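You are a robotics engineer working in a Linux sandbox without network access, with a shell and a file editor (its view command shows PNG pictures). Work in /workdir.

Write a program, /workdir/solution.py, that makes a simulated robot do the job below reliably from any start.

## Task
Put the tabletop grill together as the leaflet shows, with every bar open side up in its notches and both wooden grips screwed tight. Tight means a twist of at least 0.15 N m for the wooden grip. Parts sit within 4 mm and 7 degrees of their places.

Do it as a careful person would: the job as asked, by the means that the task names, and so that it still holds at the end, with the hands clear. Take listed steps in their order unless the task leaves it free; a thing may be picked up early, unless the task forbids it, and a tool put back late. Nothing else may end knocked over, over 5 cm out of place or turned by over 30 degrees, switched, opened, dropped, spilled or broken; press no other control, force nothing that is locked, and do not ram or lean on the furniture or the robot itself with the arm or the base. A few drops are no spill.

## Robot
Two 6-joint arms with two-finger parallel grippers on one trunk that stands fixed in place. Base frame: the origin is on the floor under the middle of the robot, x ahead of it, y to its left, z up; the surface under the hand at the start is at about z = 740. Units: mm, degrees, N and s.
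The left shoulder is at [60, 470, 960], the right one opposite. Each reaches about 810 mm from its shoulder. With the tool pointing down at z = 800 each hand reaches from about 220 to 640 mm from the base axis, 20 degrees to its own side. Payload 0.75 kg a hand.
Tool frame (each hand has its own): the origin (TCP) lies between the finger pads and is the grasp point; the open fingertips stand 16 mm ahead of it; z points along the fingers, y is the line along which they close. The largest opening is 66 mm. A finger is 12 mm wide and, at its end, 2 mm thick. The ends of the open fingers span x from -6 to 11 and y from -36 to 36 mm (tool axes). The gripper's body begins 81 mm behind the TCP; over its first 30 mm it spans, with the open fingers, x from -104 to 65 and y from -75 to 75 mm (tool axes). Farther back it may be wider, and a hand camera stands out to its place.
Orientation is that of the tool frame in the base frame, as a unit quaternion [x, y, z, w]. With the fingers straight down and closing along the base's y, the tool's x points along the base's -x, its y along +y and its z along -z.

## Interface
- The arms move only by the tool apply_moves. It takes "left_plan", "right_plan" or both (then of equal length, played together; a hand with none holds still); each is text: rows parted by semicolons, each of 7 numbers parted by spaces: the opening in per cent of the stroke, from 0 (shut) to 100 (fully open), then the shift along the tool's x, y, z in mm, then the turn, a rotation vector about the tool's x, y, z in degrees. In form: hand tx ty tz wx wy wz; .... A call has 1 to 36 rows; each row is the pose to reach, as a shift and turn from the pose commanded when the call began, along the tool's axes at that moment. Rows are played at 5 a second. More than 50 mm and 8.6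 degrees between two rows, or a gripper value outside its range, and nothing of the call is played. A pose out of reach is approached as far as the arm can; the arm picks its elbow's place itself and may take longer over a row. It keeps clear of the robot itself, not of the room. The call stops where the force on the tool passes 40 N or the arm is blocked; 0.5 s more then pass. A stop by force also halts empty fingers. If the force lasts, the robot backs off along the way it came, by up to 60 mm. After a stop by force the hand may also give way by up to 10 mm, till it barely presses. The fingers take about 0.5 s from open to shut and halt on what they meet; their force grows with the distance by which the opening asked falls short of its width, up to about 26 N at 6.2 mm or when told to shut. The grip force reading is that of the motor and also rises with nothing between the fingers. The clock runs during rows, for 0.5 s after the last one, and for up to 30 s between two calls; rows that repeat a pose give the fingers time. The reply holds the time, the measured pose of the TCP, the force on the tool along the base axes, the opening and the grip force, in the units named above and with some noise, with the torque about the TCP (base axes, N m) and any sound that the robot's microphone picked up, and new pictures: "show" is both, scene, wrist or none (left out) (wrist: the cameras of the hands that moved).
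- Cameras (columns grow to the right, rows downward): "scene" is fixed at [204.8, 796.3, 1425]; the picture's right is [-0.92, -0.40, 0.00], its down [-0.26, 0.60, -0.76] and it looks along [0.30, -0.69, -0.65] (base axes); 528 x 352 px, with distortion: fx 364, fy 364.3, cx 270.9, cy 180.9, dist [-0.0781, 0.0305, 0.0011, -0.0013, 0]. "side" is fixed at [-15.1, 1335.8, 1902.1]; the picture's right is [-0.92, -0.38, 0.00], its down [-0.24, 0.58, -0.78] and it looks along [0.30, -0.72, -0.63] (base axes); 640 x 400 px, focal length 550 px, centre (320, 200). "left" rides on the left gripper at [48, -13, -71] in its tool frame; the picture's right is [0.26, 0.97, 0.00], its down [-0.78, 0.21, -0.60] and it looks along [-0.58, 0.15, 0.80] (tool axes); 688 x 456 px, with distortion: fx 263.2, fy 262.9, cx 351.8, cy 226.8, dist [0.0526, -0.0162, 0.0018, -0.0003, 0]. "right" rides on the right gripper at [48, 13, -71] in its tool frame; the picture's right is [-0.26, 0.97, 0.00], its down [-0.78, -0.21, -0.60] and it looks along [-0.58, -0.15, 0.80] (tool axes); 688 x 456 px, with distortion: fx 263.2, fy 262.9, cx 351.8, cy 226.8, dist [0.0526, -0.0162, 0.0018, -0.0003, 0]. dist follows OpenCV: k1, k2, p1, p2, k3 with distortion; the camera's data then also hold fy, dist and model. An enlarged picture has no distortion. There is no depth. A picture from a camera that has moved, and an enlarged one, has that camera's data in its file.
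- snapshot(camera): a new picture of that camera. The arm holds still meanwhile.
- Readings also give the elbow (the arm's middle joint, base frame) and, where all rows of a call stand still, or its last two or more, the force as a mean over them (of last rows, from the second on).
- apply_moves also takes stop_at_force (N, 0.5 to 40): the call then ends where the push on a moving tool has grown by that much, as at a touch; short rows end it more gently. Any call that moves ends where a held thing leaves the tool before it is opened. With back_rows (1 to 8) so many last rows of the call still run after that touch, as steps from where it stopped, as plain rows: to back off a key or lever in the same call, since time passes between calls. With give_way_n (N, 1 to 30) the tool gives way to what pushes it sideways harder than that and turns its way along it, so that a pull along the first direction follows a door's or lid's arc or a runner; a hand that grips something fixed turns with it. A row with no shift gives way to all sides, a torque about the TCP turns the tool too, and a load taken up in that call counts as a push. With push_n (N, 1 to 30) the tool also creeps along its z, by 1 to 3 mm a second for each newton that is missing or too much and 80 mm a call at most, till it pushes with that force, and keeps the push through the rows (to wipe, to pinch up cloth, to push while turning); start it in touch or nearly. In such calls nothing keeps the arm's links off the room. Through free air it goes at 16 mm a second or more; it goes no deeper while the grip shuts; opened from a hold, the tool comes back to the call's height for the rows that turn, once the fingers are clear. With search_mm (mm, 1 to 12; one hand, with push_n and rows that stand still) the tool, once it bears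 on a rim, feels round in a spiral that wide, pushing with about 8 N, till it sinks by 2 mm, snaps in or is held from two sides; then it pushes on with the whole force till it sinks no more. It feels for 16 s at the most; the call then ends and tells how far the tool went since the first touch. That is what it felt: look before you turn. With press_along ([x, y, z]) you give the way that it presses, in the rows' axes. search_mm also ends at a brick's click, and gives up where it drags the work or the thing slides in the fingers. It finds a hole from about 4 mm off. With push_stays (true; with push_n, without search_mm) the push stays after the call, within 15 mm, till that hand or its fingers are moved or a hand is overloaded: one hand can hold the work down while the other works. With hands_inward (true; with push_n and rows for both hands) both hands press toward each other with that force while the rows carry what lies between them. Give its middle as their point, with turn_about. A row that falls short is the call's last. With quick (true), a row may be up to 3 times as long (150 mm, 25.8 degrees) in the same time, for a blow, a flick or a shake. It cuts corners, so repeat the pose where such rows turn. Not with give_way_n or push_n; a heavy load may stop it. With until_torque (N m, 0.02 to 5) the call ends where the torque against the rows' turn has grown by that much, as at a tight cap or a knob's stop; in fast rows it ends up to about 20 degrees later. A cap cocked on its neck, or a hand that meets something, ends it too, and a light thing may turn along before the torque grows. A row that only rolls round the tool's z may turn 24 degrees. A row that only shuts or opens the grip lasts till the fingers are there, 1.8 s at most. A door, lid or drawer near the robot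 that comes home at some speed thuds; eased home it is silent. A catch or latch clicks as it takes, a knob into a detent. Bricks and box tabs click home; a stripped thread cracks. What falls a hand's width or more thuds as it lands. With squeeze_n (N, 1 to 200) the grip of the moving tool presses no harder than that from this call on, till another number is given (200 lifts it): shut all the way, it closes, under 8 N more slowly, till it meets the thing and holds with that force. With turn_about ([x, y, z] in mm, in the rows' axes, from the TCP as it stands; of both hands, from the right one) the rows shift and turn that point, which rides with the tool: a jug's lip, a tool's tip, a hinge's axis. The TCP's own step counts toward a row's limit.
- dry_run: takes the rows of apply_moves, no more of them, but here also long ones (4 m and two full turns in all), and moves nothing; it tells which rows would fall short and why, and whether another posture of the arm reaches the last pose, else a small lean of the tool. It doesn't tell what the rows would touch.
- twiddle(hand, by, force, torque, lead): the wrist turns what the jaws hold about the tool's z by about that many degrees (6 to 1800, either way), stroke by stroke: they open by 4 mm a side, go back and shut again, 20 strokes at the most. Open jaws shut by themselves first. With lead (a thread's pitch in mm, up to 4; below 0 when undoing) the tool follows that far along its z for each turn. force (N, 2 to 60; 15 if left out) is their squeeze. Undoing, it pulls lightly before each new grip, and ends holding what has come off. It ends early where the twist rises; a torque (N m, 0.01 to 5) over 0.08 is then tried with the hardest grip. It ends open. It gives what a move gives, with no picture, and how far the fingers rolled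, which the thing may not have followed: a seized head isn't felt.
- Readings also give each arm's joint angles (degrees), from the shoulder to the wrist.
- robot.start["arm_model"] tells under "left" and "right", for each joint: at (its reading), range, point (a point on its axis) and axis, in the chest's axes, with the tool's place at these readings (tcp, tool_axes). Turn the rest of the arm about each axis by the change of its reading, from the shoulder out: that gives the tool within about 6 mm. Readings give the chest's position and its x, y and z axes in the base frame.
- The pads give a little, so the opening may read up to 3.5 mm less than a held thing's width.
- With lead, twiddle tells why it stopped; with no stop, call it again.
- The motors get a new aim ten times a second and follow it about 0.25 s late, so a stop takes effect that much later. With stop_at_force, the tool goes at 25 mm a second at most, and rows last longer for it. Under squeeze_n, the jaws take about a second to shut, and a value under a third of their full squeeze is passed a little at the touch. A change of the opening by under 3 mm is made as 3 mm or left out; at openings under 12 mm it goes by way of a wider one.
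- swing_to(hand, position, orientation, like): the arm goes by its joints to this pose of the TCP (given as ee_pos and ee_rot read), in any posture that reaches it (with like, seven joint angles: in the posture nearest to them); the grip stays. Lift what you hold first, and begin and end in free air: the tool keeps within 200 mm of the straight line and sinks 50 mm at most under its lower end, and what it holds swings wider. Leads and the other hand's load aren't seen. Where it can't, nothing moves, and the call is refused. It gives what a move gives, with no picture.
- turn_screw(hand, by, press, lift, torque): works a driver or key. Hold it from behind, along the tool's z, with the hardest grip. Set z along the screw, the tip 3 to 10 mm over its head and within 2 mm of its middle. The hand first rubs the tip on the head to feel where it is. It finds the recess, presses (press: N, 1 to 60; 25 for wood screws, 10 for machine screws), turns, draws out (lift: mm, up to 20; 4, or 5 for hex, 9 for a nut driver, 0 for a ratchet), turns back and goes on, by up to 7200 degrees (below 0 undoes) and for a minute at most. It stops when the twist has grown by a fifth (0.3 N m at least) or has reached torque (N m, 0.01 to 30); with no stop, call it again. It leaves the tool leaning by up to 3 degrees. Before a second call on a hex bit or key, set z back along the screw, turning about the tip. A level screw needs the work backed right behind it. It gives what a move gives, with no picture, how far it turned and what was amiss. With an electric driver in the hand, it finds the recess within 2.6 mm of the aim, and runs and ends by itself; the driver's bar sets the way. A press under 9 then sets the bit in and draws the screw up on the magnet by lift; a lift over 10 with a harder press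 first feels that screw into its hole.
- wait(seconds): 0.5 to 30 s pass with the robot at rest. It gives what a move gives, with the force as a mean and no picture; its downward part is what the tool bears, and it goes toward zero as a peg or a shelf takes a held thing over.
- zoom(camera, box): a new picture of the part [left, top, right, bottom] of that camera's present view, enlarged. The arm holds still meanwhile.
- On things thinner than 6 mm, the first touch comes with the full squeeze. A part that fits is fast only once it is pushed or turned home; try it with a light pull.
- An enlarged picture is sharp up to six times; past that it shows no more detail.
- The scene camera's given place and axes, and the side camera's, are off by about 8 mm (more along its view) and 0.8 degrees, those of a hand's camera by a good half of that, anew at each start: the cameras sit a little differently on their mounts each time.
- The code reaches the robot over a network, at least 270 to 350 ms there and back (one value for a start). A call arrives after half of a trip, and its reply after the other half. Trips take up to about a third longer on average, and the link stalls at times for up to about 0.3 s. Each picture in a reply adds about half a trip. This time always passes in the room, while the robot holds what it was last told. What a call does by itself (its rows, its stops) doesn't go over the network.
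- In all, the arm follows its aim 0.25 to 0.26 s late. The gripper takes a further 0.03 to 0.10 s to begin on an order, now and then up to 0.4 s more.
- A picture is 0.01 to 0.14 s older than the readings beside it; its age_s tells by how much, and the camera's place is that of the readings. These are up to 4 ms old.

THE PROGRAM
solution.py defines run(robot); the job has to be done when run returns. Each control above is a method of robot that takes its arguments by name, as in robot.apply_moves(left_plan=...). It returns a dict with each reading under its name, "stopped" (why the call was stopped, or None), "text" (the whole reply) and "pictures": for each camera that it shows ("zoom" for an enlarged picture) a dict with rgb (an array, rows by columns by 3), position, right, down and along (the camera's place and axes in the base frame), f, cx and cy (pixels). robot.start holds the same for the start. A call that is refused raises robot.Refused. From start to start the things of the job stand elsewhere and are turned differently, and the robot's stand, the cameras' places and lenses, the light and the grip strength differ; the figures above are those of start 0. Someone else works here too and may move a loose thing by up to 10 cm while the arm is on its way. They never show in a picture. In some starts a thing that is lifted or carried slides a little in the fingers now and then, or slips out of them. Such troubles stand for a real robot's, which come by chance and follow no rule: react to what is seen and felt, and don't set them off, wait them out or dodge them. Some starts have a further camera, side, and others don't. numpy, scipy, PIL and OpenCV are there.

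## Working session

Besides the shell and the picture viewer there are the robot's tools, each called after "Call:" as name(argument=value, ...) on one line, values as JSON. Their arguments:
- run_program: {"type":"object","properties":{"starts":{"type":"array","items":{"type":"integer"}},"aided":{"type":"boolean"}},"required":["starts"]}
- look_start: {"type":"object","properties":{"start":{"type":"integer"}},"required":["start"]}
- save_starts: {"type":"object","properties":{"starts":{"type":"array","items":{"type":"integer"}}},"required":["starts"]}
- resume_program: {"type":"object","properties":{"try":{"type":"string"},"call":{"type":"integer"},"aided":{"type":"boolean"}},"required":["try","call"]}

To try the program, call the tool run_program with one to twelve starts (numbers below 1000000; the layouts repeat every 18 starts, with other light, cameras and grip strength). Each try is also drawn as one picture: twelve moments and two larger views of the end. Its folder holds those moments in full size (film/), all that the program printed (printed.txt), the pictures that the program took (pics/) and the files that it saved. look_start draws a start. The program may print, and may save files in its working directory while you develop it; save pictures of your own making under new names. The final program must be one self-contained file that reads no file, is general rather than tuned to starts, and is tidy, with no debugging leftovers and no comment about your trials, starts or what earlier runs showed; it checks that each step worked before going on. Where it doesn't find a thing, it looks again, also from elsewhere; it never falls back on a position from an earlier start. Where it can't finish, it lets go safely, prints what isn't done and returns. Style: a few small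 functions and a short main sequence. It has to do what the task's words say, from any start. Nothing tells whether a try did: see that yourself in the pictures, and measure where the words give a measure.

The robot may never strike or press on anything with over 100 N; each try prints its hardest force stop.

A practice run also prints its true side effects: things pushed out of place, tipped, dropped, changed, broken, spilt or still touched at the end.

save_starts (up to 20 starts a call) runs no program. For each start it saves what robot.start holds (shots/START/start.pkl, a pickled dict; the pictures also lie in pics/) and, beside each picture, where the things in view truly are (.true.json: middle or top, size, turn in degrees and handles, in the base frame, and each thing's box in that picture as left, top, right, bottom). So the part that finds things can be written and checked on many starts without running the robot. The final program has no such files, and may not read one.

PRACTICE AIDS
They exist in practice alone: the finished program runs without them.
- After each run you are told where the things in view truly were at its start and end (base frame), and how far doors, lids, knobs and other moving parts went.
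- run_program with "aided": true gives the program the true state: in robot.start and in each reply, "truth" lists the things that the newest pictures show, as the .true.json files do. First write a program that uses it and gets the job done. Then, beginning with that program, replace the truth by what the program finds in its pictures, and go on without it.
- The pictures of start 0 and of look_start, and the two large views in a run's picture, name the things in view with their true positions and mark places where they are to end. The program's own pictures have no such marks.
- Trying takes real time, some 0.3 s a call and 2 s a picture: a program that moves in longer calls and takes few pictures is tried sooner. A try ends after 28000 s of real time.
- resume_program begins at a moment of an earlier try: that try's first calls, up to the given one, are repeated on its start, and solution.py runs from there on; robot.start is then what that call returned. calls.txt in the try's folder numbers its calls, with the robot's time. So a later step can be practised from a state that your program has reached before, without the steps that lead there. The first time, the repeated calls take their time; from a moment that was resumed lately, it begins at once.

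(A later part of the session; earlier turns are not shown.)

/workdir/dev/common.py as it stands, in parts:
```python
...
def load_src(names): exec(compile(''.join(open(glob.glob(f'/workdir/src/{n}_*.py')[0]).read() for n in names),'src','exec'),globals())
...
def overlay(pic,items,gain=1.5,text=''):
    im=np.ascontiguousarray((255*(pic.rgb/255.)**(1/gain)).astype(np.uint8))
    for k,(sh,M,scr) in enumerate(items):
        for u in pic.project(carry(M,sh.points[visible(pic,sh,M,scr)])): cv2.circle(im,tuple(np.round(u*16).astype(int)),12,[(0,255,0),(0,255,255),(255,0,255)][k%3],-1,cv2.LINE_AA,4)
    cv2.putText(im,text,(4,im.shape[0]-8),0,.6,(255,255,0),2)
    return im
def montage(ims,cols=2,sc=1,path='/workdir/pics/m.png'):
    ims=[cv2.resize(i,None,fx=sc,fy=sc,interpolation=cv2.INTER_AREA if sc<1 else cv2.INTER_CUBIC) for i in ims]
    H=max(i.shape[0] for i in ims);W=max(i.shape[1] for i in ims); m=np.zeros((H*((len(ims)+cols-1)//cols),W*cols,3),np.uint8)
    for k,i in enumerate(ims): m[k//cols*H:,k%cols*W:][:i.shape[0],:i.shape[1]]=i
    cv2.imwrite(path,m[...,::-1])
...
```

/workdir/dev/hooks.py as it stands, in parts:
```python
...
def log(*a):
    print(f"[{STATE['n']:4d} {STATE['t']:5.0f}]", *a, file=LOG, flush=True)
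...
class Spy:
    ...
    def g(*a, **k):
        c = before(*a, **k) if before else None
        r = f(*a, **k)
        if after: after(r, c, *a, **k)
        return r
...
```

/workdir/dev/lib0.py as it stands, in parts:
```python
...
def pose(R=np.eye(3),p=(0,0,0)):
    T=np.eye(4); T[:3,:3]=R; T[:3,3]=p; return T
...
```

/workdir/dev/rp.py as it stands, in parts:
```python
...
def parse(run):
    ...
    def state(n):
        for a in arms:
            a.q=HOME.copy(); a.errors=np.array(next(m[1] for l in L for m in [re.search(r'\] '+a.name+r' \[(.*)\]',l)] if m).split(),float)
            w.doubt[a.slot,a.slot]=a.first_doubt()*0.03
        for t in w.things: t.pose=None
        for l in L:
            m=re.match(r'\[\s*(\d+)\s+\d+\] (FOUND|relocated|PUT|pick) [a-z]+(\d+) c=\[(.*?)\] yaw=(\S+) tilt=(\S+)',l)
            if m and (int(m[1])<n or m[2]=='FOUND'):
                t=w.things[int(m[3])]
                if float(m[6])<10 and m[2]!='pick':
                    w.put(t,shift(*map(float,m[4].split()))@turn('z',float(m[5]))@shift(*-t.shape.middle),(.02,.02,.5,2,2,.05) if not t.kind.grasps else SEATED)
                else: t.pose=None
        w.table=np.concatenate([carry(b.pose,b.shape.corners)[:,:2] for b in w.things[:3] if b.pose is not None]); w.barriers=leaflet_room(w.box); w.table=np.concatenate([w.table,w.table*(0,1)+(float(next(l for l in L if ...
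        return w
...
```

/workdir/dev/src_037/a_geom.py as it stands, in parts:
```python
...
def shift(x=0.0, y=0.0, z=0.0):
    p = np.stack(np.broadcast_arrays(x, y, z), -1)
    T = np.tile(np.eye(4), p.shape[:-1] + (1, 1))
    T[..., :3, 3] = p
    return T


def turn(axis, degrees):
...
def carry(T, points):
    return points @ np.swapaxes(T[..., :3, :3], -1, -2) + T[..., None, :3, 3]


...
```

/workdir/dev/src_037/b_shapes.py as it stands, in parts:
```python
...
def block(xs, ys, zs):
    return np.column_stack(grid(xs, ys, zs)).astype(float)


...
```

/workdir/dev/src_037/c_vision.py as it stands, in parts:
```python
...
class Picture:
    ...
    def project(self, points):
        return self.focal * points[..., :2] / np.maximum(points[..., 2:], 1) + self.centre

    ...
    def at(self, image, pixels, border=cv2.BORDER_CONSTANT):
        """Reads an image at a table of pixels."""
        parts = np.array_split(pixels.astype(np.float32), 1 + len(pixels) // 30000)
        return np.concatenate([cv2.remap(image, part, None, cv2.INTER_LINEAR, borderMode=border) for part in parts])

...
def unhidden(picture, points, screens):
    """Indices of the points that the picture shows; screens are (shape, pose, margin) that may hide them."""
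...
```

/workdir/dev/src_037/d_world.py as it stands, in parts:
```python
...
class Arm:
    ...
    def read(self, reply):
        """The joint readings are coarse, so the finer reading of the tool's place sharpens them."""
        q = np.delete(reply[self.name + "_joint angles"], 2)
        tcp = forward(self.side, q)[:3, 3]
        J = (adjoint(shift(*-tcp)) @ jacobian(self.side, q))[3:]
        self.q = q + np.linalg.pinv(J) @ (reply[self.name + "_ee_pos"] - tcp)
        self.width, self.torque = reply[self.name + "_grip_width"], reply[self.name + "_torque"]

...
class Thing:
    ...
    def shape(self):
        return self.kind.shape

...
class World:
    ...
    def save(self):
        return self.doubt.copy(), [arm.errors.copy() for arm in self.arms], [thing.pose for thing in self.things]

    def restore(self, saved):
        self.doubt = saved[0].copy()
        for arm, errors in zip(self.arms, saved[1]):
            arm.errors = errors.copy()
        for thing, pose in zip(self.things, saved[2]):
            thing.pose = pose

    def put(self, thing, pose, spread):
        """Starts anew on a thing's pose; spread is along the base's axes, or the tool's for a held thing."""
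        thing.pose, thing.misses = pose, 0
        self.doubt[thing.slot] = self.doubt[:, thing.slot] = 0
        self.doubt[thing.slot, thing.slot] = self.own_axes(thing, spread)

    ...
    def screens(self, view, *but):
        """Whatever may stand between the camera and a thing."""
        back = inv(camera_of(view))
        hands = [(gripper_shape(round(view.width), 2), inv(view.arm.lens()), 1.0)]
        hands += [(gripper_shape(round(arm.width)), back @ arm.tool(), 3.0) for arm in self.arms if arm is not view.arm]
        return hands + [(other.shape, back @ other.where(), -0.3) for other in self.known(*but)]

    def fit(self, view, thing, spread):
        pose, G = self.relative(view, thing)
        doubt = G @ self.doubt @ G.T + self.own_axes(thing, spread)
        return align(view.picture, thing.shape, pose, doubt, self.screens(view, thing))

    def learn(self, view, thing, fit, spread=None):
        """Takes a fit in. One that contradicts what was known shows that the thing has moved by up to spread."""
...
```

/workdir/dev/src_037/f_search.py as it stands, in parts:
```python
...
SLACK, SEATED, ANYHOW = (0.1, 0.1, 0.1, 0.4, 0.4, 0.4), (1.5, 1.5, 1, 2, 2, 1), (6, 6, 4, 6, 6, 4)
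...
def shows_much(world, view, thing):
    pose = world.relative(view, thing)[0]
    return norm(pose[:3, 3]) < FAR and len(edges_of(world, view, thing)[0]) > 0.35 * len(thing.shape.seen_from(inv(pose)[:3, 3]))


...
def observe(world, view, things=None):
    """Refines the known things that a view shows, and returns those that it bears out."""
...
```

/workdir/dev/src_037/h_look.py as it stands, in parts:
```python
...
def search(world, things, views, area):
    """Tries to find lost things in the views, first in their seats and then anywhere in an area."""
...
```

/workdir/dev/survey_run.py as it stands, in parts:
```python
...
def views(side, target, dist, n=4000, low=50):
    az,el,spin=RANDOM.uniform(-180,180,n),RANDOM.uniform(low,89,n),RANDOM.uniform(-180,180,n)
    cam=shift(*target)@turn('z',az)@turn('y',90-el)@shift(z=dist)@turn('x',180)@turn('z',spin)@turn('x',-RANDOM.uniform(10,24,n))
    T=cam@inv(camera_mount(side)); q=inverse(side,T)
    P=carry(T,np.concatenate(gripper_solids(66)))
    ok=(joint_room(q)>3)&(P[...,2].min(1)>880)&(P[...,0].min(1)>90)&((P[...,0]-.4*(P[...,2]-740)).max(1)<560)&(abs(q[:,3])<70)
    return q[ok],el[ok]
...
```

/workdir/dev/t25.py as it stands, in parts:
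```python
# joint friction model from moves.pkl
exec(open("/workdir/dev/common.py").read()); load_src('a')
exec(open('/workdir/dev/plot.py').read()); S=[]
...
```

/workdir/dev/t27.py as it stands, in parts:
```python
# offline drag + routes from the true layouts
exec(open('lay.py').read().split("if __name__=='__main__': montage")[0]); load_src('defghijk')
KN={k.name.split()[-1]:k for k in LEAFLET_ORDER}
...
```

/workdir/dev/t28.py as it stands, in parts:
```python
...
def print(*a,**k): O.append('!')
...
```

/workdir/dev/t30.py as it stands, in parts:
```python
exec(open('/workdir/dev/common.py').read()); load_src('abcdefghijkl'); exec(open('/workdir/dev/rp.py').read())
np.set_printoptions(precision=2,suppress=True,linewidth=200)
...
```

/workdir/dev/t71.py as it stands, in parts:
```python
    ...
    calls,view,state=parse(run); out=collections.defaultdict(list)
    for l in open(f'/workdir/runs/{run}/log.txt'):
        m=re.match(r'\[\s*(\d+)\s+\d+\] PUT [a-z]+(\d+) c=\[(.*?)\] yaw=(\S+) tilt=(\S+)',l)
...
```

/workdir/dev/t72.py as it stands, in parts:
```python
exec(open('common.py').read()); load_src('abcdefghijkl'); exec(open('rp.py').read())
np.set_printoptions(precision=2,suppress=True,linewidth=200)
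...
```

```bash
cd /workdir && cat > dev/t74.py <<'EOF'
exec(open('/workdir/dev/common.py').read()); load_src('abcdefgh'); exec(open('/workdir/dev/rp.py').read())
np.set_printoptions(precision=2,suppress=True,linewidth=220)
def marks(w,t,pose,spread,views):
    w.put(t,pose,spread); out=[]
    for v in views:
        f=shows_much(w,v,t) and w.fit(v,t,SLACK)
        if f:
            out.append((f.count,f.quality,v.picture.focal[0]/norm(f.pose[:3,3])))
            if f.quality>.8*t.kind.least: w.learn(v,t,f)
    return np.reshape(out,(-1,3))
def test(w,t,views,tag):
    p=t.pose; t.pose=None; b=w.save(); R=[]; mid=shift(*t.shape.middle)
    for r in [0]+list(range(45,316,15)):
        m=marks(w,t,p@mid@turn('x',r)@inv(mid) if r==0 else shift(z=2)@p@mid@turn('x',r)@inv(mid),SEATED if r==0 else ANYHOW,views[::-1])
        c,q,s=m.T; ev=(c*s/s.mean())@(q-.44) if len(c) else 0
        R.append((r,ev,(c*s)@q/max(1e-9,c@s),m)); w.restore(b)
    t.pose=p; o=max(R[1:],key=lambda x:x[1]); oq=max(R[1:],key=lambda x:x[2])
    print(tag,f"up ev {R[0][1]:.0f} q {R[0][2]:.2f} | best r={o[0]} ev {o[1]:.0f} q {o[2]:.2f} | bestq r={oq[0]} {oq[2]:.2f} | ratio {o[1]/max(1,R[0][1]):.2f} dq {oq[2]-R[0][2]:.2f}",R[0][3].ravel(),flush=True)
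    return R
if __name__=='__main__':
  for run in sys.argv[1:]:
    calls,view,state=parse(run); L=open(f'/workdir/runs/{run}/log.txt').read().splitlines()
    for l in L:
        m=re.match(r'\[\s*(\d+)\s+\d+\] PUT bar(\d+) .*seat',l)
        if not m: continue
        n=int(m[1]); k=calls.index(n); w=state(n+1); t=w.things[int(m[2])]; views=[view(calls[k-1]),view(n)]
        for a,v in zip(w.arms,views): pass
        for v in views: v.arm.q=v.q
        p=t.pose; t.pose=None
        for _ in range(2):
            for v in views: observe(w,v)
        t.pose=p; test(w,t,views,f"{run} {n} bar{m[2]}")
EOF
time python3 dev/t74.py 037_start179
```

```text
037_start179 543 bar10 up ev 127 q 0.58 | best r=75 ev 261 q 0.76 | bestq r=225 0.78 | ratio 2.06 dq 0.20 [503.     0.59   2.28 381.     0.57   1.63]
037_start179 575 bar12 up ev 200 q 0.73 | best r=105 ev 228 q 0.77 | bestq r=270 0.86 | ratio 1.14 dq 0.12 [314.     0.85   2.18 375.     0.6    1.63]
037_start179 606 bar14 up ev 261 q 0.80 | best r=45 ev 287 q 0.85 | bestq r=240 0.91 | ratio 1.10 dq 0.10 [365.     0.98   2.35 347.     0.54   1.66]
037_start179 635 bar9 up ev 172 q 0.74 | best r=75 ev 283 q 0.79 | bestq r=270 0.89 | ratio 1.64 dq 0.15 [276.     0.92   2.28 308.     0.51   1.64]
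037_start179 697 bar8 up ev 189 q 0.69 | best r=300 ev 271 q 0.86 | bestq r=240 0.95 | ratio 1.43 dq 0.26 [481.     0.78   2.11 265.     0.48   1.69]
037_start179 738 bar11 up ev 167 q 0.78 | best r=90 ev 145 q 0.72 | bestq r=285 0.86 | ratio 0.87 dq 0.08 [236.     0.97   2.41 264.     0.53   1.67]
037_start179 769 bar13 up ev 244 q 0.85 | best r=270 ev 226 q 0.80 | bestq r=315 0.85 | ratio 0.93 dq 0.00 [271.     0.88   1.75 326.     0.82   1.68]
real	0m29.914s
user	0m55.384s
sys	0m0.322s
```

```bash
cd /workdir && cat > dev/t75.py <<'EOF'
exec(open('/workdir/dev/common.py').read()); load_src('abcdefgh'); exec(open('/workdir/dev/rp.py').read())
calls,view,state=parse(sys.argv[1])
montage([overlay(view(int(n)).picture,[],1.3,n) for n in sys.argv[2:]],2,1)
EOF
python3 dev/t75.py 037_start179 638 661 633 695 635 697
```

```text
(no output)
```

View /workdir/pics/m.png

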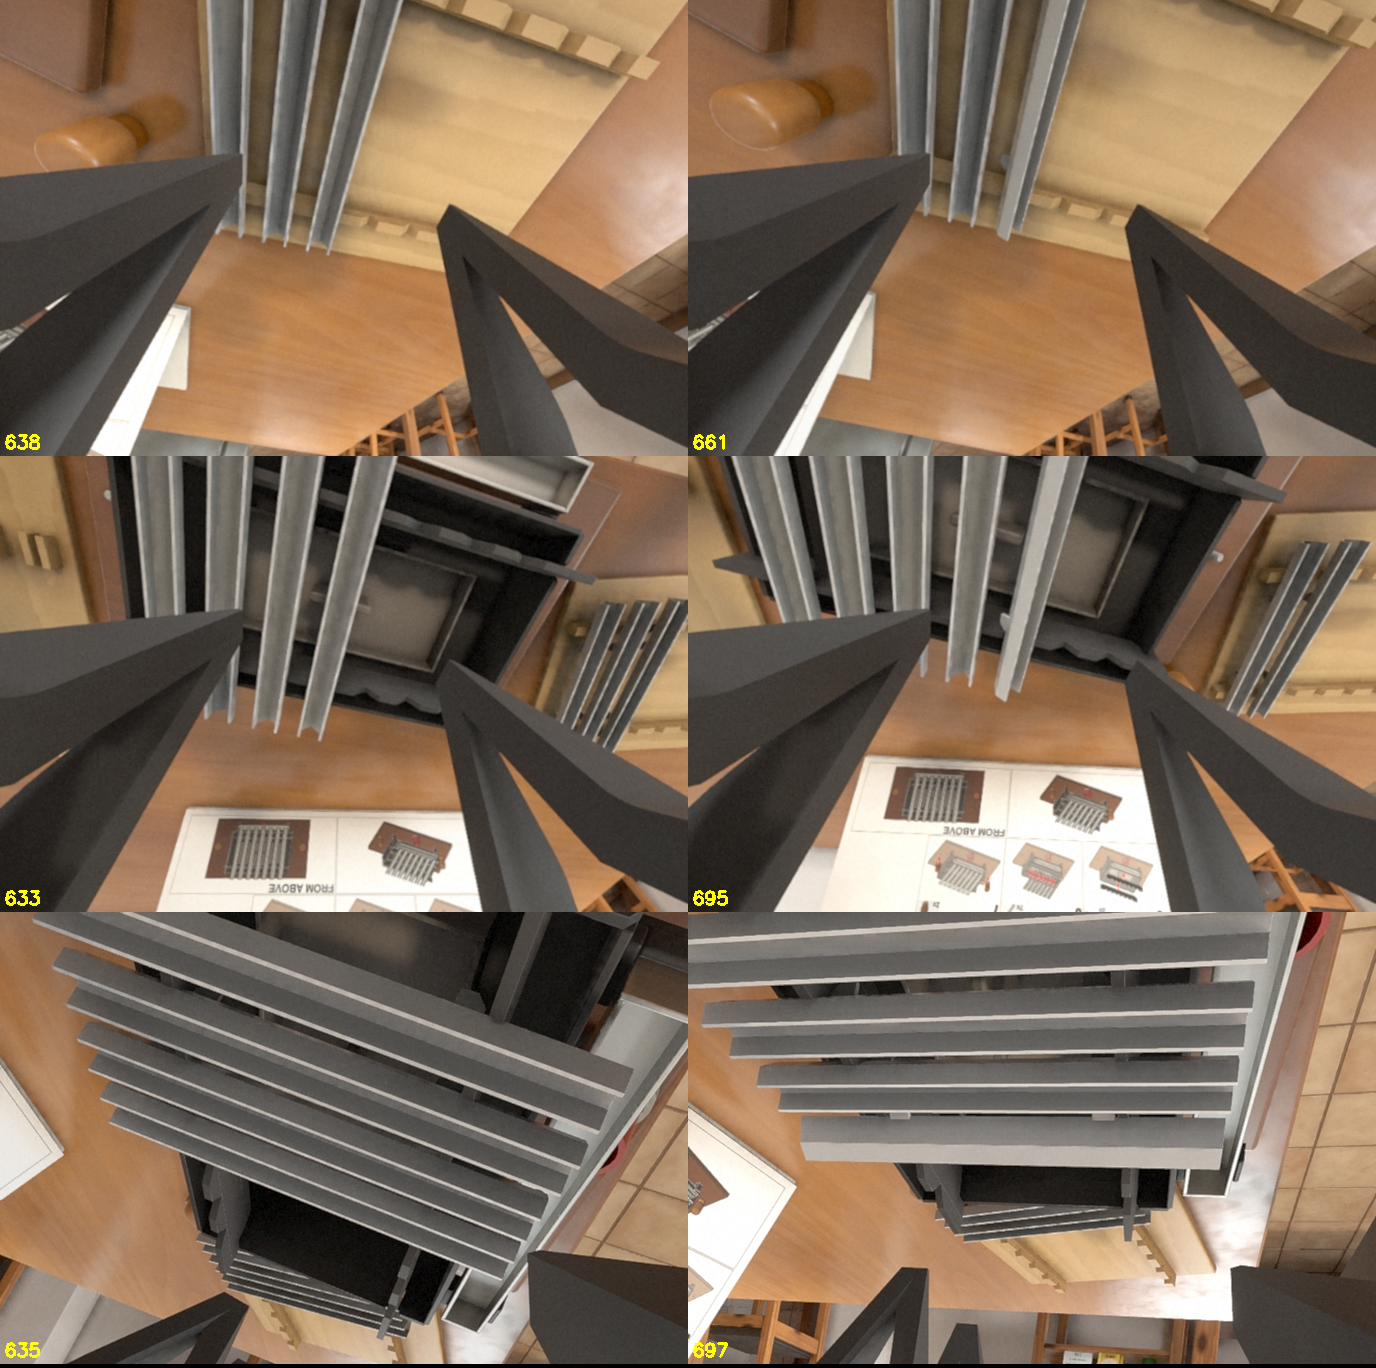

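```bash
cd /workdir && cat > dev/t76.py <<'EOF'
exec(open('/workdir/dev/common.py').read()); load_src('abcdefgh'); exec(open('/workdir/dev/rp.py').read())
np.set_printoptions(precision=2,suppress=True,linewidth=220)
def rims(w,v,t,pose):
    pic=v.picture; out=[]
    for s in (-1,1):
        P=carry(pose,block(np.arange(-80,81,4),s*np.array([8,7.35,6.7,4.5,3]),[17.5])).reshape(-1,5,3)
        P=P[unhidden(pic,P[:,1],w.screens(v,t))]
        if len(P)<5: out.append(np.nan); continue
        b=pic.at(pic.log,pic.project(P)).mean(-1)
        out.append(np.median(b[:,:3].max(1)-b[:,3:].max(1)))
    return out
def sample(w,v,t):
    v.arm.q=v.q
    for _ in range(2): observe(w,v)
    fs=[w.fit(v,t,s) for s in (SLACK,SEATED,SEATED)]; fs=[f for f in fs if f]
    if not fs: return None
    f=max(fs,key=lambda f:f.quality); return [*rims(w,v,t,f.pose),f.quality,v.picture.focal[0]/norm(f.pose[:3,3])]
if __name__=='__main__':
  for run in sys.argv[1:]:
    calls,view,state=parse(run); L=open(f'/workdir/runs/{run}/log.txt').read().splitlines(); A={'pick':[],'own':[],'other':[]}
    for l in L:
        m=re.match(r'\[\s*(\d+)\s+\d+\] (PUT|pick) bar(\d+) .*tilt=(\S+)',l)
        if not m or float(m[4])>10: continue
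        n=int(m[1]); i=int(m[3])
        if m[2]=='PUT':
            k=calls.index(n)
            for tag,c in (('own',calls[k-1]),('other',n)):
                w=state(n+1); A[tag].append((c,sample(w,view(c),w.things[i])))
        else:
            c=next(c for c in calls if c>n); w=state(n); t=w.things[i]; g=re.search(r'c=\[(.*?)\] yaw=(\S+)',l)
            w.put(t,shift(*map(float,g[1].split()))@turn('z',float(g[2]))@shift(*-t.shape.middle),SEATED); A['pick'].append((c,sample(w,view(c),t)))
    for tag,S in A.items():
        print(run,tag,' '.join(f"{c}:{np.min(s[:2]):.2f}" if s else f"{c}:-" for c,s in S),flush=True)
EOF
export OMP_NUM_THREADS=1; (python3 dev/t76.py 037_start179 037_start163 037_start164 037_start170 037_start173 037_start175 037_start177 036_start162 > /tmp/a.txt 2>&1 &  python3 dev/t76.py 037_start178 037_start183 037_start187 037_start190 037_start194 036_start166 036_start168 > /tmp/b.txt 2>&1; wait); cat /tmp/a.txt /tmp/b.txt
```

```text
037_start179 pick 513:0.35 546:0.37 578:0.38 609:0.37 638:0.42 661:-0.10 700:0.45 741:0.49
037_start179 own 541:0.41 573:0.41 604:0.44 633:0.41 695:-0.02 736:-0.04 767:0.40
037_start179 other 543:0.03 575:0.55 606:0.54 635:0.39 697:-0.19 738:0.71 769:0.53
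Traceback (most recent call last):
ValueError: not enough values to unpack (expected 2, got 0)

During handling of the above exception, another exception occurred:

Traceback (most recent call last):
  File "/workdir/dev/t76.py", line 28, in <module>
    w=state(n+1); A[tag].append((c,sample(w,view(c),w.things[i])))
                                   ~~~~~~^^^^^^^^^^^^^^^^^^^^^^^
  File "/workdir/dev/t76.py", line 15, in sample
    fs=[w.fit(v,t,s) for s in (SLACK,SEATED,SEATED)]; fs=[f for f in fs if f]
        ~~~~~^^^^^^^
  File "src", line 619, in fit
  File "src", line 602, in relative
numpy.linalg.LinAlgError: 0-dimensional array given. Array must be at least two-dimensional
Traceback (most recent call last):
ValueError: not enough values to unpack (expected 2, got 0)

During handling of the above exception, another exception occurred:

Traceback (most recent call last):
  File "/workdir/dev/t76.py", line 28, in <module>
    w=state(n+1); A[tag].append((c,sample(w,view(c),w.things[i])))
                                   ~~~~~~^^^^^^^^^^^^^^^^^^^^^^^
  File "/workdir/dev/t76.py", line 15, in sample
    fs=[w.fit(v,t,s) for s in (SLACK,SEATED,SEATED)]; fs=[f for f in fs if f]
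        ~~~~~^^^^^^^
  File "src", line 619, in fit
  File "src", line 602, in relative
numpy.linalg.LinAlgError: 0-dimensional array given. Array must be at least two-dimensional
```

```bash
cd /workdir && python3 - <<'EOF'
s=open('dev/t76.py').read()
s=s.replace("""                w=state(n+1); A[tag]""","""                w=state(n+1); t=w.things[i]; g=re.search(r'c=\\[(.*?)\\] yaw=(\\S+)',l)
                w.put(t,shift(*map(float,g[1].split()))@turn('z',float(g[2]))@shift(*-t.shape.middle),SEATED); A[tag]""")
open('dev/t76.py','w').write(s)
EOF
export OMP_NUM_THREADS=1; (python3 dev/t76.py 037_start179 037_start163 037_start164 037_start170 037_start173 037_start175 037_start177 036_start162 > /tmp/a.txt 2>&1 &  python3 dev/t76.py 037_start178 037_start183 037_start187 037_start190 037_start194 036_start166 036_start168 > /tmp/b.txt 2>&1; wait); cat /tmp/a.txt /tmp/b.txt | tail -60
```

```text
037_start179 pick 513:0.35 546:0.37 578:0.38 609:0.37 638:0.42 661:-0.10 700:0.45 741:0.49
037_start179 own 541:0.41 573:0.41 604:0.44 633:0.41 695:-0.02 736:-0.04 767:0.40
037_start179 other 543:0.03 575:0.55 606:0.54 635:0.39 697:-0.19 738:0.71 769:0.53
037_start163 pick 339:0.48 376:0.48 411:0.45 448:0.47 481:0.44 517:0.46 553:0.47 588:0.50 622:0.47 662:0.49
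037_start163 own 368:0.44 406:0.45 441:0.48 476:0.46 510:0.46 548:0.41 582:0.52 616:0.47 656:0.48 688:0.45
037_start163 other 370:-0.58 408:0.26 443:0.09 478:-0.56 512:-0.58 550:-0.11 584:0.13 618:-0.20 658:0.00 690:0.56
037_start164 pick 368:0.41 402:0.41 436:0.51 488:0.52 521:0.48 555:0.43 586:0.44
037_start164 own 396:0.44 430:0.43 483:0.41 516:0.39 550:0.38 581:0.39 612:0.37
037_start164 other 398:-0.27 432:0.50 485:0.12 518:0.63 552:0.63 583:0.45 614:0.37
037_start170 pick 394:0.40 429:0.51 462:0.47 495:0.46 526:0.51 555:0.40 589:0.45 617:0.41
037_start170 own 421:0.43 457:0.46 490:0.42 521:0.42 550:0.43 584:0.45 612:0.44 651:0.42
037_start170 other 423:-0.35 459:0.35 492:-0.05 523:0.38 552:0.59 586:0.17 614:0.23 653:0.15
037_start173 pick 284:0.44 316:0.36 351:0.34 385:0.42 420:0.42 455:0.39 489:0.41 525:0.44
037_start173 own 310:0.40 345:0.40 380:0.43 414:0.44 449:0.42 483:0.40 520:0.37 552:0.41
037_start173 other 312:-0.54 347:0.45 382:0.13 416:-0.06 451:0.63 485:0.60 522:0.55 554:0.46
037_start175 pick 373:0.29 406:0.45 443:0.19 477:0.31 511:0.31 546:0.36 578:0.21 612:0.37 646:0.30 676:0.32 713:0.28
037_start175 own 399:0.31 438:0.35 471:0.28 506:0.35 539:0.33 573:0.36 606:0.29 641:0.37 670:0.38 707:0.31 740:0.20
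037_start175 other 401:0.50 440:0.12 473:-0.65 508:-0.13 541:-0.67 575:-0.26 608:0.69 643:0.14 672:0.09 709:0.52 742:0.68
037_start177 pick 363:0.44 399:0.36 431:0.43 460:0.37 491:0.40 524:0.44 558:0.46
037_start177 own 393:0.62 425:0.65 455:0.48 486:0.46 519:0.44 553:0.46 583:0.46
037_start177 other 395:-0.28 427:-0.00 457:0.47 488:0.48 521:0.61 555:0.42 585:0.46
036_start162 pick 455:0.51 491:0.58 527:0.67 558:0.64 591:0.50 626:0.51 658:0.56
036_start162 own 486:0.49 522:0.50 553:0.54 586:0.47 621:0.46 653:0.45 690:0.50
036_start162 other 488:0.22 524:0.68 555:0.25 588:0.58 623:0.23 655:0.64 692:0.92
037_start178 pick 352:0.45 382:0.47 413:0.50 447:0.48 478:0.51 509:0.53 538:0.54 568:0.53
037_start178 own 376:0.45 408:0.51 441:0.54 473:0.43 503:0.49 533:0.44 563:0.44 592:0.44
037_start178 other 378:0.33 410:-0.12 443:0.29 475:0.21 505:0.54 535:0.58 565:0.26 594:0.46
037_start183 pick 511:0.50 544:0.44 584:0.46 614:0.52 649:0.48 684:0.55 716:0.60
037_start183 own 538:0.61 578:0.58 609:0.49 644:0.46 676:0.47 711:0.47 742:0.48
037_start183 other 540:0.08 580:0.45 611:-0.38 646:0.25 678:0.30 713:0.51 744:0.53
037_start187 pick 481:0.38 515:0.38 549:0.33 581:0.33 619:0.34 661:0.60 698:0.40 737:0.40
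037_start187 own 510:-0.59 544:0.52 576:0.54 614:0.50 656:-0.31 693:0.52 732:-0.54 772:0.56
037_start187 other 512:-0.14 546:-0.17 578:-0.60 616:-0.14 658:0.18 695:-0.41 734:-0.65 774:-0.74
037_start190 pick 418:0.45 450:0.48 481:0.44 515:0.48 543:0.47 580:0.50 612:0.50
037_start190 own 445:0.38 476:0.38 510:0.34 538:0.33 575:0.35 607:0.35 638:0.38
037_start190 other 447:-0.01 478:0.07 512:0.22 540:-0.16 577:0.08 609:0.40 640:0.41
037_start194 pick 405:0.35 441:0.34 474:0.36 508:0.32 547:0.38 585:0.32 620:0.34 654:0.32 691:0.39 722:0.37 758:0.37
037_start194 own 435:0.24 469:0.11 502:0.24 539:-0.40 579:0.23 612:-0.13 648:0.20 685:-0.11 717:0.32 753:0.36 784:0.23
037_start194 other 437:0.17 471:-0.19 504:0.51 541:0.04 581:0.48 614:-0.52 650:0.46 687:-0.10 719:0.50 755:0.23 786:0.69
036_start166 pick 439:0.23 473:0.24 502:0.26 533:0.21 571:0.25 601:0.27 633:0.64 665:0.32 696:0.54
036_start166 own 467:0.24 497:0.25 527:0.24 566:0.28 596:0.17 628:0.21 660:0.23 691:0.26 723:0.22
036_start166 other 469:-1.27 499:0.04 529:-0.97 568:-0.49 598:0.54 630:-0.15 662:0.60 693:0.60 725:0.67
036_start168 pick 419:0.32 454:0.26 482:0.32 520:0.26 550:0.37 587:0.29 616:0.37 653:0.30 684:0.38 721:0.37 755:0.40
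036_start168 own 447:0.22 477:0.30 512:0.25 545:0.31 580:0.21 611:0.33 645:0.23 679:0.28 716:0.29 750:0.20 780:0.24
036_start168 other 449:-0.99 479:0.06 514:-0.98 547:-0.24 582:0.98 613:-0.45 647:-0.01 681:-0.59 718:0.41 752:0.49 782:0.63
```

```bash
cd /workdir; ls src dev | head -150; wc -l src/*; cat dev/mk.sh; cat dev/sub.py
```

```text
dev:
ba0.py
cal.pkl
close_run.py
common.py
drop.py
e1.py
e2.py
e3.py
e4.py
e5.py
e6.py
fb0.py
fing.py
fits.pkl
hooks.py
hunt0.pkl
hunt1.pkl
lay.py
lg.sh
lib0.py
mk.sh
mkresume.py
mont.py
p1.py
parts0.py
plot.py
resume.py
rp.py
src_018
src_019
src_020
src_023
src_025
src_026
src_028
src_029
src_030
src_033
src_035
src_036
src_037
state.py
sub.py
survey_only.py
survey_run.py
sv.py
sv2.py
t.py
t1.py
t10.py
t11.py
t12.py
t13.py
t14.py
t15.py
t16.py
t17.py
t18.py
t19.py
t2.py
t20.py
t21.py
t22.py
t23.py
t24.py
t25.py
t26.py
t27.py
t28.py
t29.py
t3.py
t30.py
t31.py
t32.py
t33.py
t34.py
t35.py
t36.py
t37.py
t38.py
t39.py
t4.py
t40.py
t41.py
t42.py
t43.py
t44.py
t45.py
t46.py
t47.py
t48.py
t49.py
t5.py
t50.py
t51.py
t52.py
t53.py
t54.py
t55.py
t56.py
t57.py
t58.py
t59.py
t6.py
t60.py
t61.py
t62.py
t63.py
t64.py
t65.py
t65b.py
t66.py
t67.py
t68.py
t69.py
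t6b.py
t7.py
t70.py
t71.py
t72.py
t73.py
t74.py
t75.py
t76.py
t8.py
t_roll.py
vis0.py
x1.py
x2.py
x3.py

src:
a_geom.py
b_shapes.py
c_vision.py
d_world.py
e_parts.py
f_search.py
g_motion.py
h_look.py
i_plan.py
j_skills.py
k_drag.py
l_job.py
z_main.py
   132 src/a_geom.py
   166 src/b_shapes.py
   137 src/c_vision.py
   220 src/d_world.py
    69 src/e_parts.py
   279 src/f_search.py
   193 src/g_motion.py
   259 src/h_look.py
   151 src/i_plan.py
   216 src/j_skills.py
   152 src/k_drag.py
   142 src/l_job.py
    19 src/z_main.py
  2135 total
#!/bin/bash
# mk.sh [extra files]: solution.py = sources + extras
cd /workdir; cat src/[a-z]_*.py "$@" > solution.py; python3 -c "
import ast;ast.parse(open('/workdir/solution.py').read())"; python3 -m pyflakes solution.py 2>/dev/null | head; wc -l solution.py
def sub(p, *pairs):
    p='/workdir/'+(p if '/' in p else 'src/'+p); s=open(p).read()
    for a,b in pairs:
        assert s.count(a)==1,(p,a,s.count(a)); s=s.replace(a,b)
    open(p,'w').write(s)
def redef(p, name, text):
    """replaces the top-level function name by text"""
    import re
    p='/workdir/src/'+p; s=open(p).read()
    m=re.search(r'^def '+name+r'\(.*?(?=^\S|\Z)',s,re.S|re.M); assert m,name
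    open(p,'w').write(s[:m.start()]+(text.strip('\n')+'\n\n\n' if text else '')+s[m.end():])
```

```bash
cd /workdir; cat src/j_skills.py
```

```text
# ---------------------------------------------------------------- picking and placing

FINGERTIPS = block((-25, 25), (-15, 15), [16])
SPIRAL = np.concatenate([circle(0, 0, 0, radius, count)[1:, :2] for radius, count in ((0, 1), (1.5, 6), (3, 9))])


def recheck(world, thing, view):
    """Makes sure of a thing in a view, or else in an enlarged one. Where it has moved much, it is found again and the plan is void."""
    before = thing.pose
    if thing not in observe(world, view):
        view = take_picture(world, view.arm, outline(thing)[1])
        if thing not in observe(world, view):
            relocate(world, thing, [(before, ANYHOW if thing.kind.grasps else LEVEL)], [view])
            if not is_at(thing, before, 6):
                raise Trouble(f"the {thing.kind.name} has moved")


def grasp_depth(thing, tool):
    """How far the fingertips reach down past the thing's top."""
    own = carry(inv(tool) @ thing.pose, thing.shape.skin)
    return 16 - own[norm(own[:, :2], axis=1) < 25, 2].min()


def close_on(world, thing, arm, grasp):
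    """Looks at a thing from just above, goes down round it and shuts the fingers; returns the tool's goal."""
    def aim():
        tools, costs = best_tools(arm, thing.kind, *as_grasped(thing.kind, thing.pose[None], grasp), obstacles(world, thing))
        if costs[0] == np.inf:
            raise Trouble("no room for the grasp")
        return tools[0]

    arm.opening = OPEN
    world.loosen(thing, (0.3, 0.3, 1, 1.5, 1.5, 0.3) if thing.kind.grasps else SLACK)
    for again in range(4):
        travel(world, arm, arm.joints(aim() @ HOVER))
        if again:
            observe(world, take_picture(world, arm))
        else:
            recheck(world, thing, take_picture(world, arm))
        tool = aim()
        gap = step_of(inv(arm.tool()) @ tool @ HOVER)
        if norm(gap[:3]) < 8 and norm(gap[3:]) < 15:
            break
    else:
        raise Trouble(f"the hand does not get over the {thing.kind.name}")
    arm.opening, depth = as_grasped(thing.kind, thing.pose[None], grasp)[1].opening, grasp_depth(thing, tool) + 4
    follow(world, arm, line(arm, arm.tool(), tool @ shift(z=-depth), 12))
    settle(world, arm, tool @ shift(z=-depth), FINGERTIPS, 1.2)
    for left in (0.6 * depth, 0.25 * depth, -grasp.sink):
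        nudge(world, arm, tool @ shift(z=-left), FINGERTIPS, 0.3)
        if (inv(arm.tool()) @ tool)[2, 3] > max(0, left) + 6.5:
            raise Trouble(f"the fingers have met something over the {thing.kind.name}")
    settle(world, arm, tool @ shift(z=grasp.sink), FINGERTIPS, 1.2)
    shut(world, arm, thing, grasp)
    return tool


def holds(arm, grasp):
    """Whether the opening suits the grasp; the pads give a little."""
    return max(grasp.width - 4, 0.3) < arm.width < grasp.width + 2.5


def shut(world, arm, thing, grasp):
    arm.squeeze = 15 if thing.kind is GREASE_CUP else FULL_SQUEEZE
    set_opening(world, arm, 0)
    width = arm.width
    if not holds(arm, grasp):
        let_go(world, arm, max(grasp.opening, min(OPEN, width + 8)))
        if thing.kind.grasps:
            thing.lose()
        else:
            world.loosen(thing, LEVEL)
        raise Trouble(f"the fingers shut to {width} mm on the {thing.kind.name}")


def pick(world, thing, arm, grasp):
    tool = close_on(world, thing, arm, grasp)
    centred = frame(step_of(inv(arm.tool()) @ tool) * (0, 1, 0, 1, 0, 1)) @ inv(grasp.tool)
    thing.holder, thing.grasp, thing.source, arm.held = arm, grasp, arm.tool() @ centred, thing
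    world.put(thing, centred, (0.7, 1, 0.7, 1, 0.4, 1))


def set_down(world, arm):
    """From here on a held part counts as standing where it is."""
    thing, arm.held = arm.held, None
    if thing:
        pose, thing.holder = thing.where(), None
        world.put(thing, pose, (2, 2, 1.5, 2, 2, 2))


def let_go(world, arm, opening):
    """Opens the fingers and draws them back."""
    set_down(world, arm)
    set_opening(world, arm, opening)
    start, arm.squeeze = arm.tool(), FULL_SQUEEZE
    follow(world, arm, line(arm, start, start @ shift(z=-30), 6))
    arm.opening = OPEN
    follow(world, arm, line(arm, arm.tool(), start @ HOVER, 15))


def outline(thing):
    """Points on a part and round it."""
    points = carry(thing.where(), thing.shape.skin[::1 + len(thing.shape.skin) // 40])
    return points, np.concatenate([points + d for d in block((-30, 30), (-30, 30), [-15])])


def watch(world, thing, board):
    """Measures how a part sits in the fingers, and the board under it, by the hand's own camera and by the other's."""
    arm, other = thing.holder, world.other(thing.holder)
    world.loosen(thing, (0.3, 4, 0.3, 3, 0.1, 3))
    views = [take_picture(world, arm)]
    matched = observe(world, views[0])
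    if thing not in matched and not holds(arm, thing.grasp):
        thing.lose()
        raise Trouble(f"the {thing.kind.name} has slipped out")
    unlike = [unit(thing.where()[:3, 0] * sign) for sign in (1, -1)] if thing.kind.spins is BOTH_WAYS else []
    for _ in range(3):
        points, around = outline(thing)
        q = viewpoint(world, other, points, (220, 480), (25, 60), unlike, thing)
        if q is None:
            break
        travel(world, other, q)
        views.append(take_picture(world, other, around))
        seen = observe(world, views[-1])
        matched += seen
        if thing in seen:
            break
        unlike.append(sight(views[-1], points.mean(0)))
        world.loosen(thing, (1, 10, 1, 6, 0.2, 6))
        if all([observe(world, view, [thing]) for view in (views[0], views[-1])]):
            break
    if board not in matched and board.bears(thing.where()):
        for view in look_over(world, other, (*board.pose[:2, 3], 170), [], enlarge=False):
            recheck(world, board, view)


def insert(world, thing, place, slack):
    """Lowers a held part until it bears; while it is over slack too high, feels round for the way in. Returns its height."""
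    arm, tool, offsets, excess = thing.holder, place @ inv(thing.pose), list(SPIRAL), 0
    span = max(25, 0.7 * thing.shape.high[0])
    marks = carry(thing.pose, block((-span, span), (-25, 25), [0]))

    def height():
        return (thing.where() - place)[2, 3]

    settle(world, arm, shift(z=height()) @ tool, marks, 0.8)
    for _ in range(40):
        before, down = height(), min(4.5, 7.5 - excess) * (excess < 6)
        if before < slack - 10 or not down and (before < slack or len(offsets) == 1):
            break
        offsets = offsets[not down:]
        nudge(world, arm, shift(*offsets[0], before - down) @ tool, marks, 0.2 if down else 0.55)
        excess = max(0, excess + down - abs(before - height()))
    return height()


def lower(world, thing, step, slack):
    """Carries a held part to the step's place, checks on it there and lets it down. Returns how high it stays."""
    arm, target = thing.holder, step.board.pose @ step.place
    lift = shift(z=8 - obstacles(world).room(carry(target, thing.shape.skin), 5))
    travel(world, arm, arm.joints(lift @ target @ inv(thing.pose)))
    watch(world, thing, step.board)
    return insert(world, thing, step.board.pose @ step.place, slack)


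def leave(world, thing, step):
    """Lets go of a part and sees where it has come to rest."""
    let_go(world, step.arm, step.grasp.opening)
    if step.place[2, 2] < -0.3:
        return thing.lose()
    other, views = world.other(step.arm), [take_picture(world, step.arm)]
    if is_home(other):
        views += look_over(world, other, (*thing.pose[:2, 3], thing.shape.radius + 25), views)
    else:
        views.append(take_picture(world, other, outline(thing)[1]))
    relocate(world, thing, [(step.board.pose @ step.place, SEATED), (thing.pose, ANYHOW)], views)


def roll(world, arm, angle, rate, **options):
    """Turns the last joint alone; clockwise seen from above is positive."""
    end = np.r_[arm.aim[:5], angle * arm.side]
    return command(world, arm, np.linspace(arm.aim, end, int(abs(end - arm.aim)[5] / rate) + 2)[1:], **options)


def resists(world, arm):
    """Whether what the fingers hold stays so tight under further turning that they slip on it."""
    torques = []
    for _ in range(4):
        roll(world, arm, arm.aim[5] * arm.side + 4, 5)
        torques.append(arm.torque[2])
    return np.mean(torques[1:]) > 0.18


def screw_tight(world, thing, step):
    """Turns a grip that stands on its stud, stroke by stroke. True once it is tight."""
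    arm, upright = step.arm, step.board.pose @ step.place @ shift(z=54) @ turn("y", 180)

    def centre(within):
        settle(world, arm, upright @ turn("z", heading(inv(upright) @ arm.tool())), FINGERTIPS, within)

    set_down(world, arm)
    for _ in range(10):
        tight = roll(world, arm, 148, 7.2, until_torque=0.12) and holds(arm, step.grasp) and resists(world, arm)
        if not holds(arm, step.grasp):
            raise Trouble("the fingers have slid off the wooden grip")
        if tight:
            return True
        set_opening(world, arm, 34)
        centre(2.5)
        if reason := roll(world, arm, -160, 22):
            raise Trouble(reason)
        centre(1.8)
        shut(world, arm, thing, step.grasp)
    return False
```

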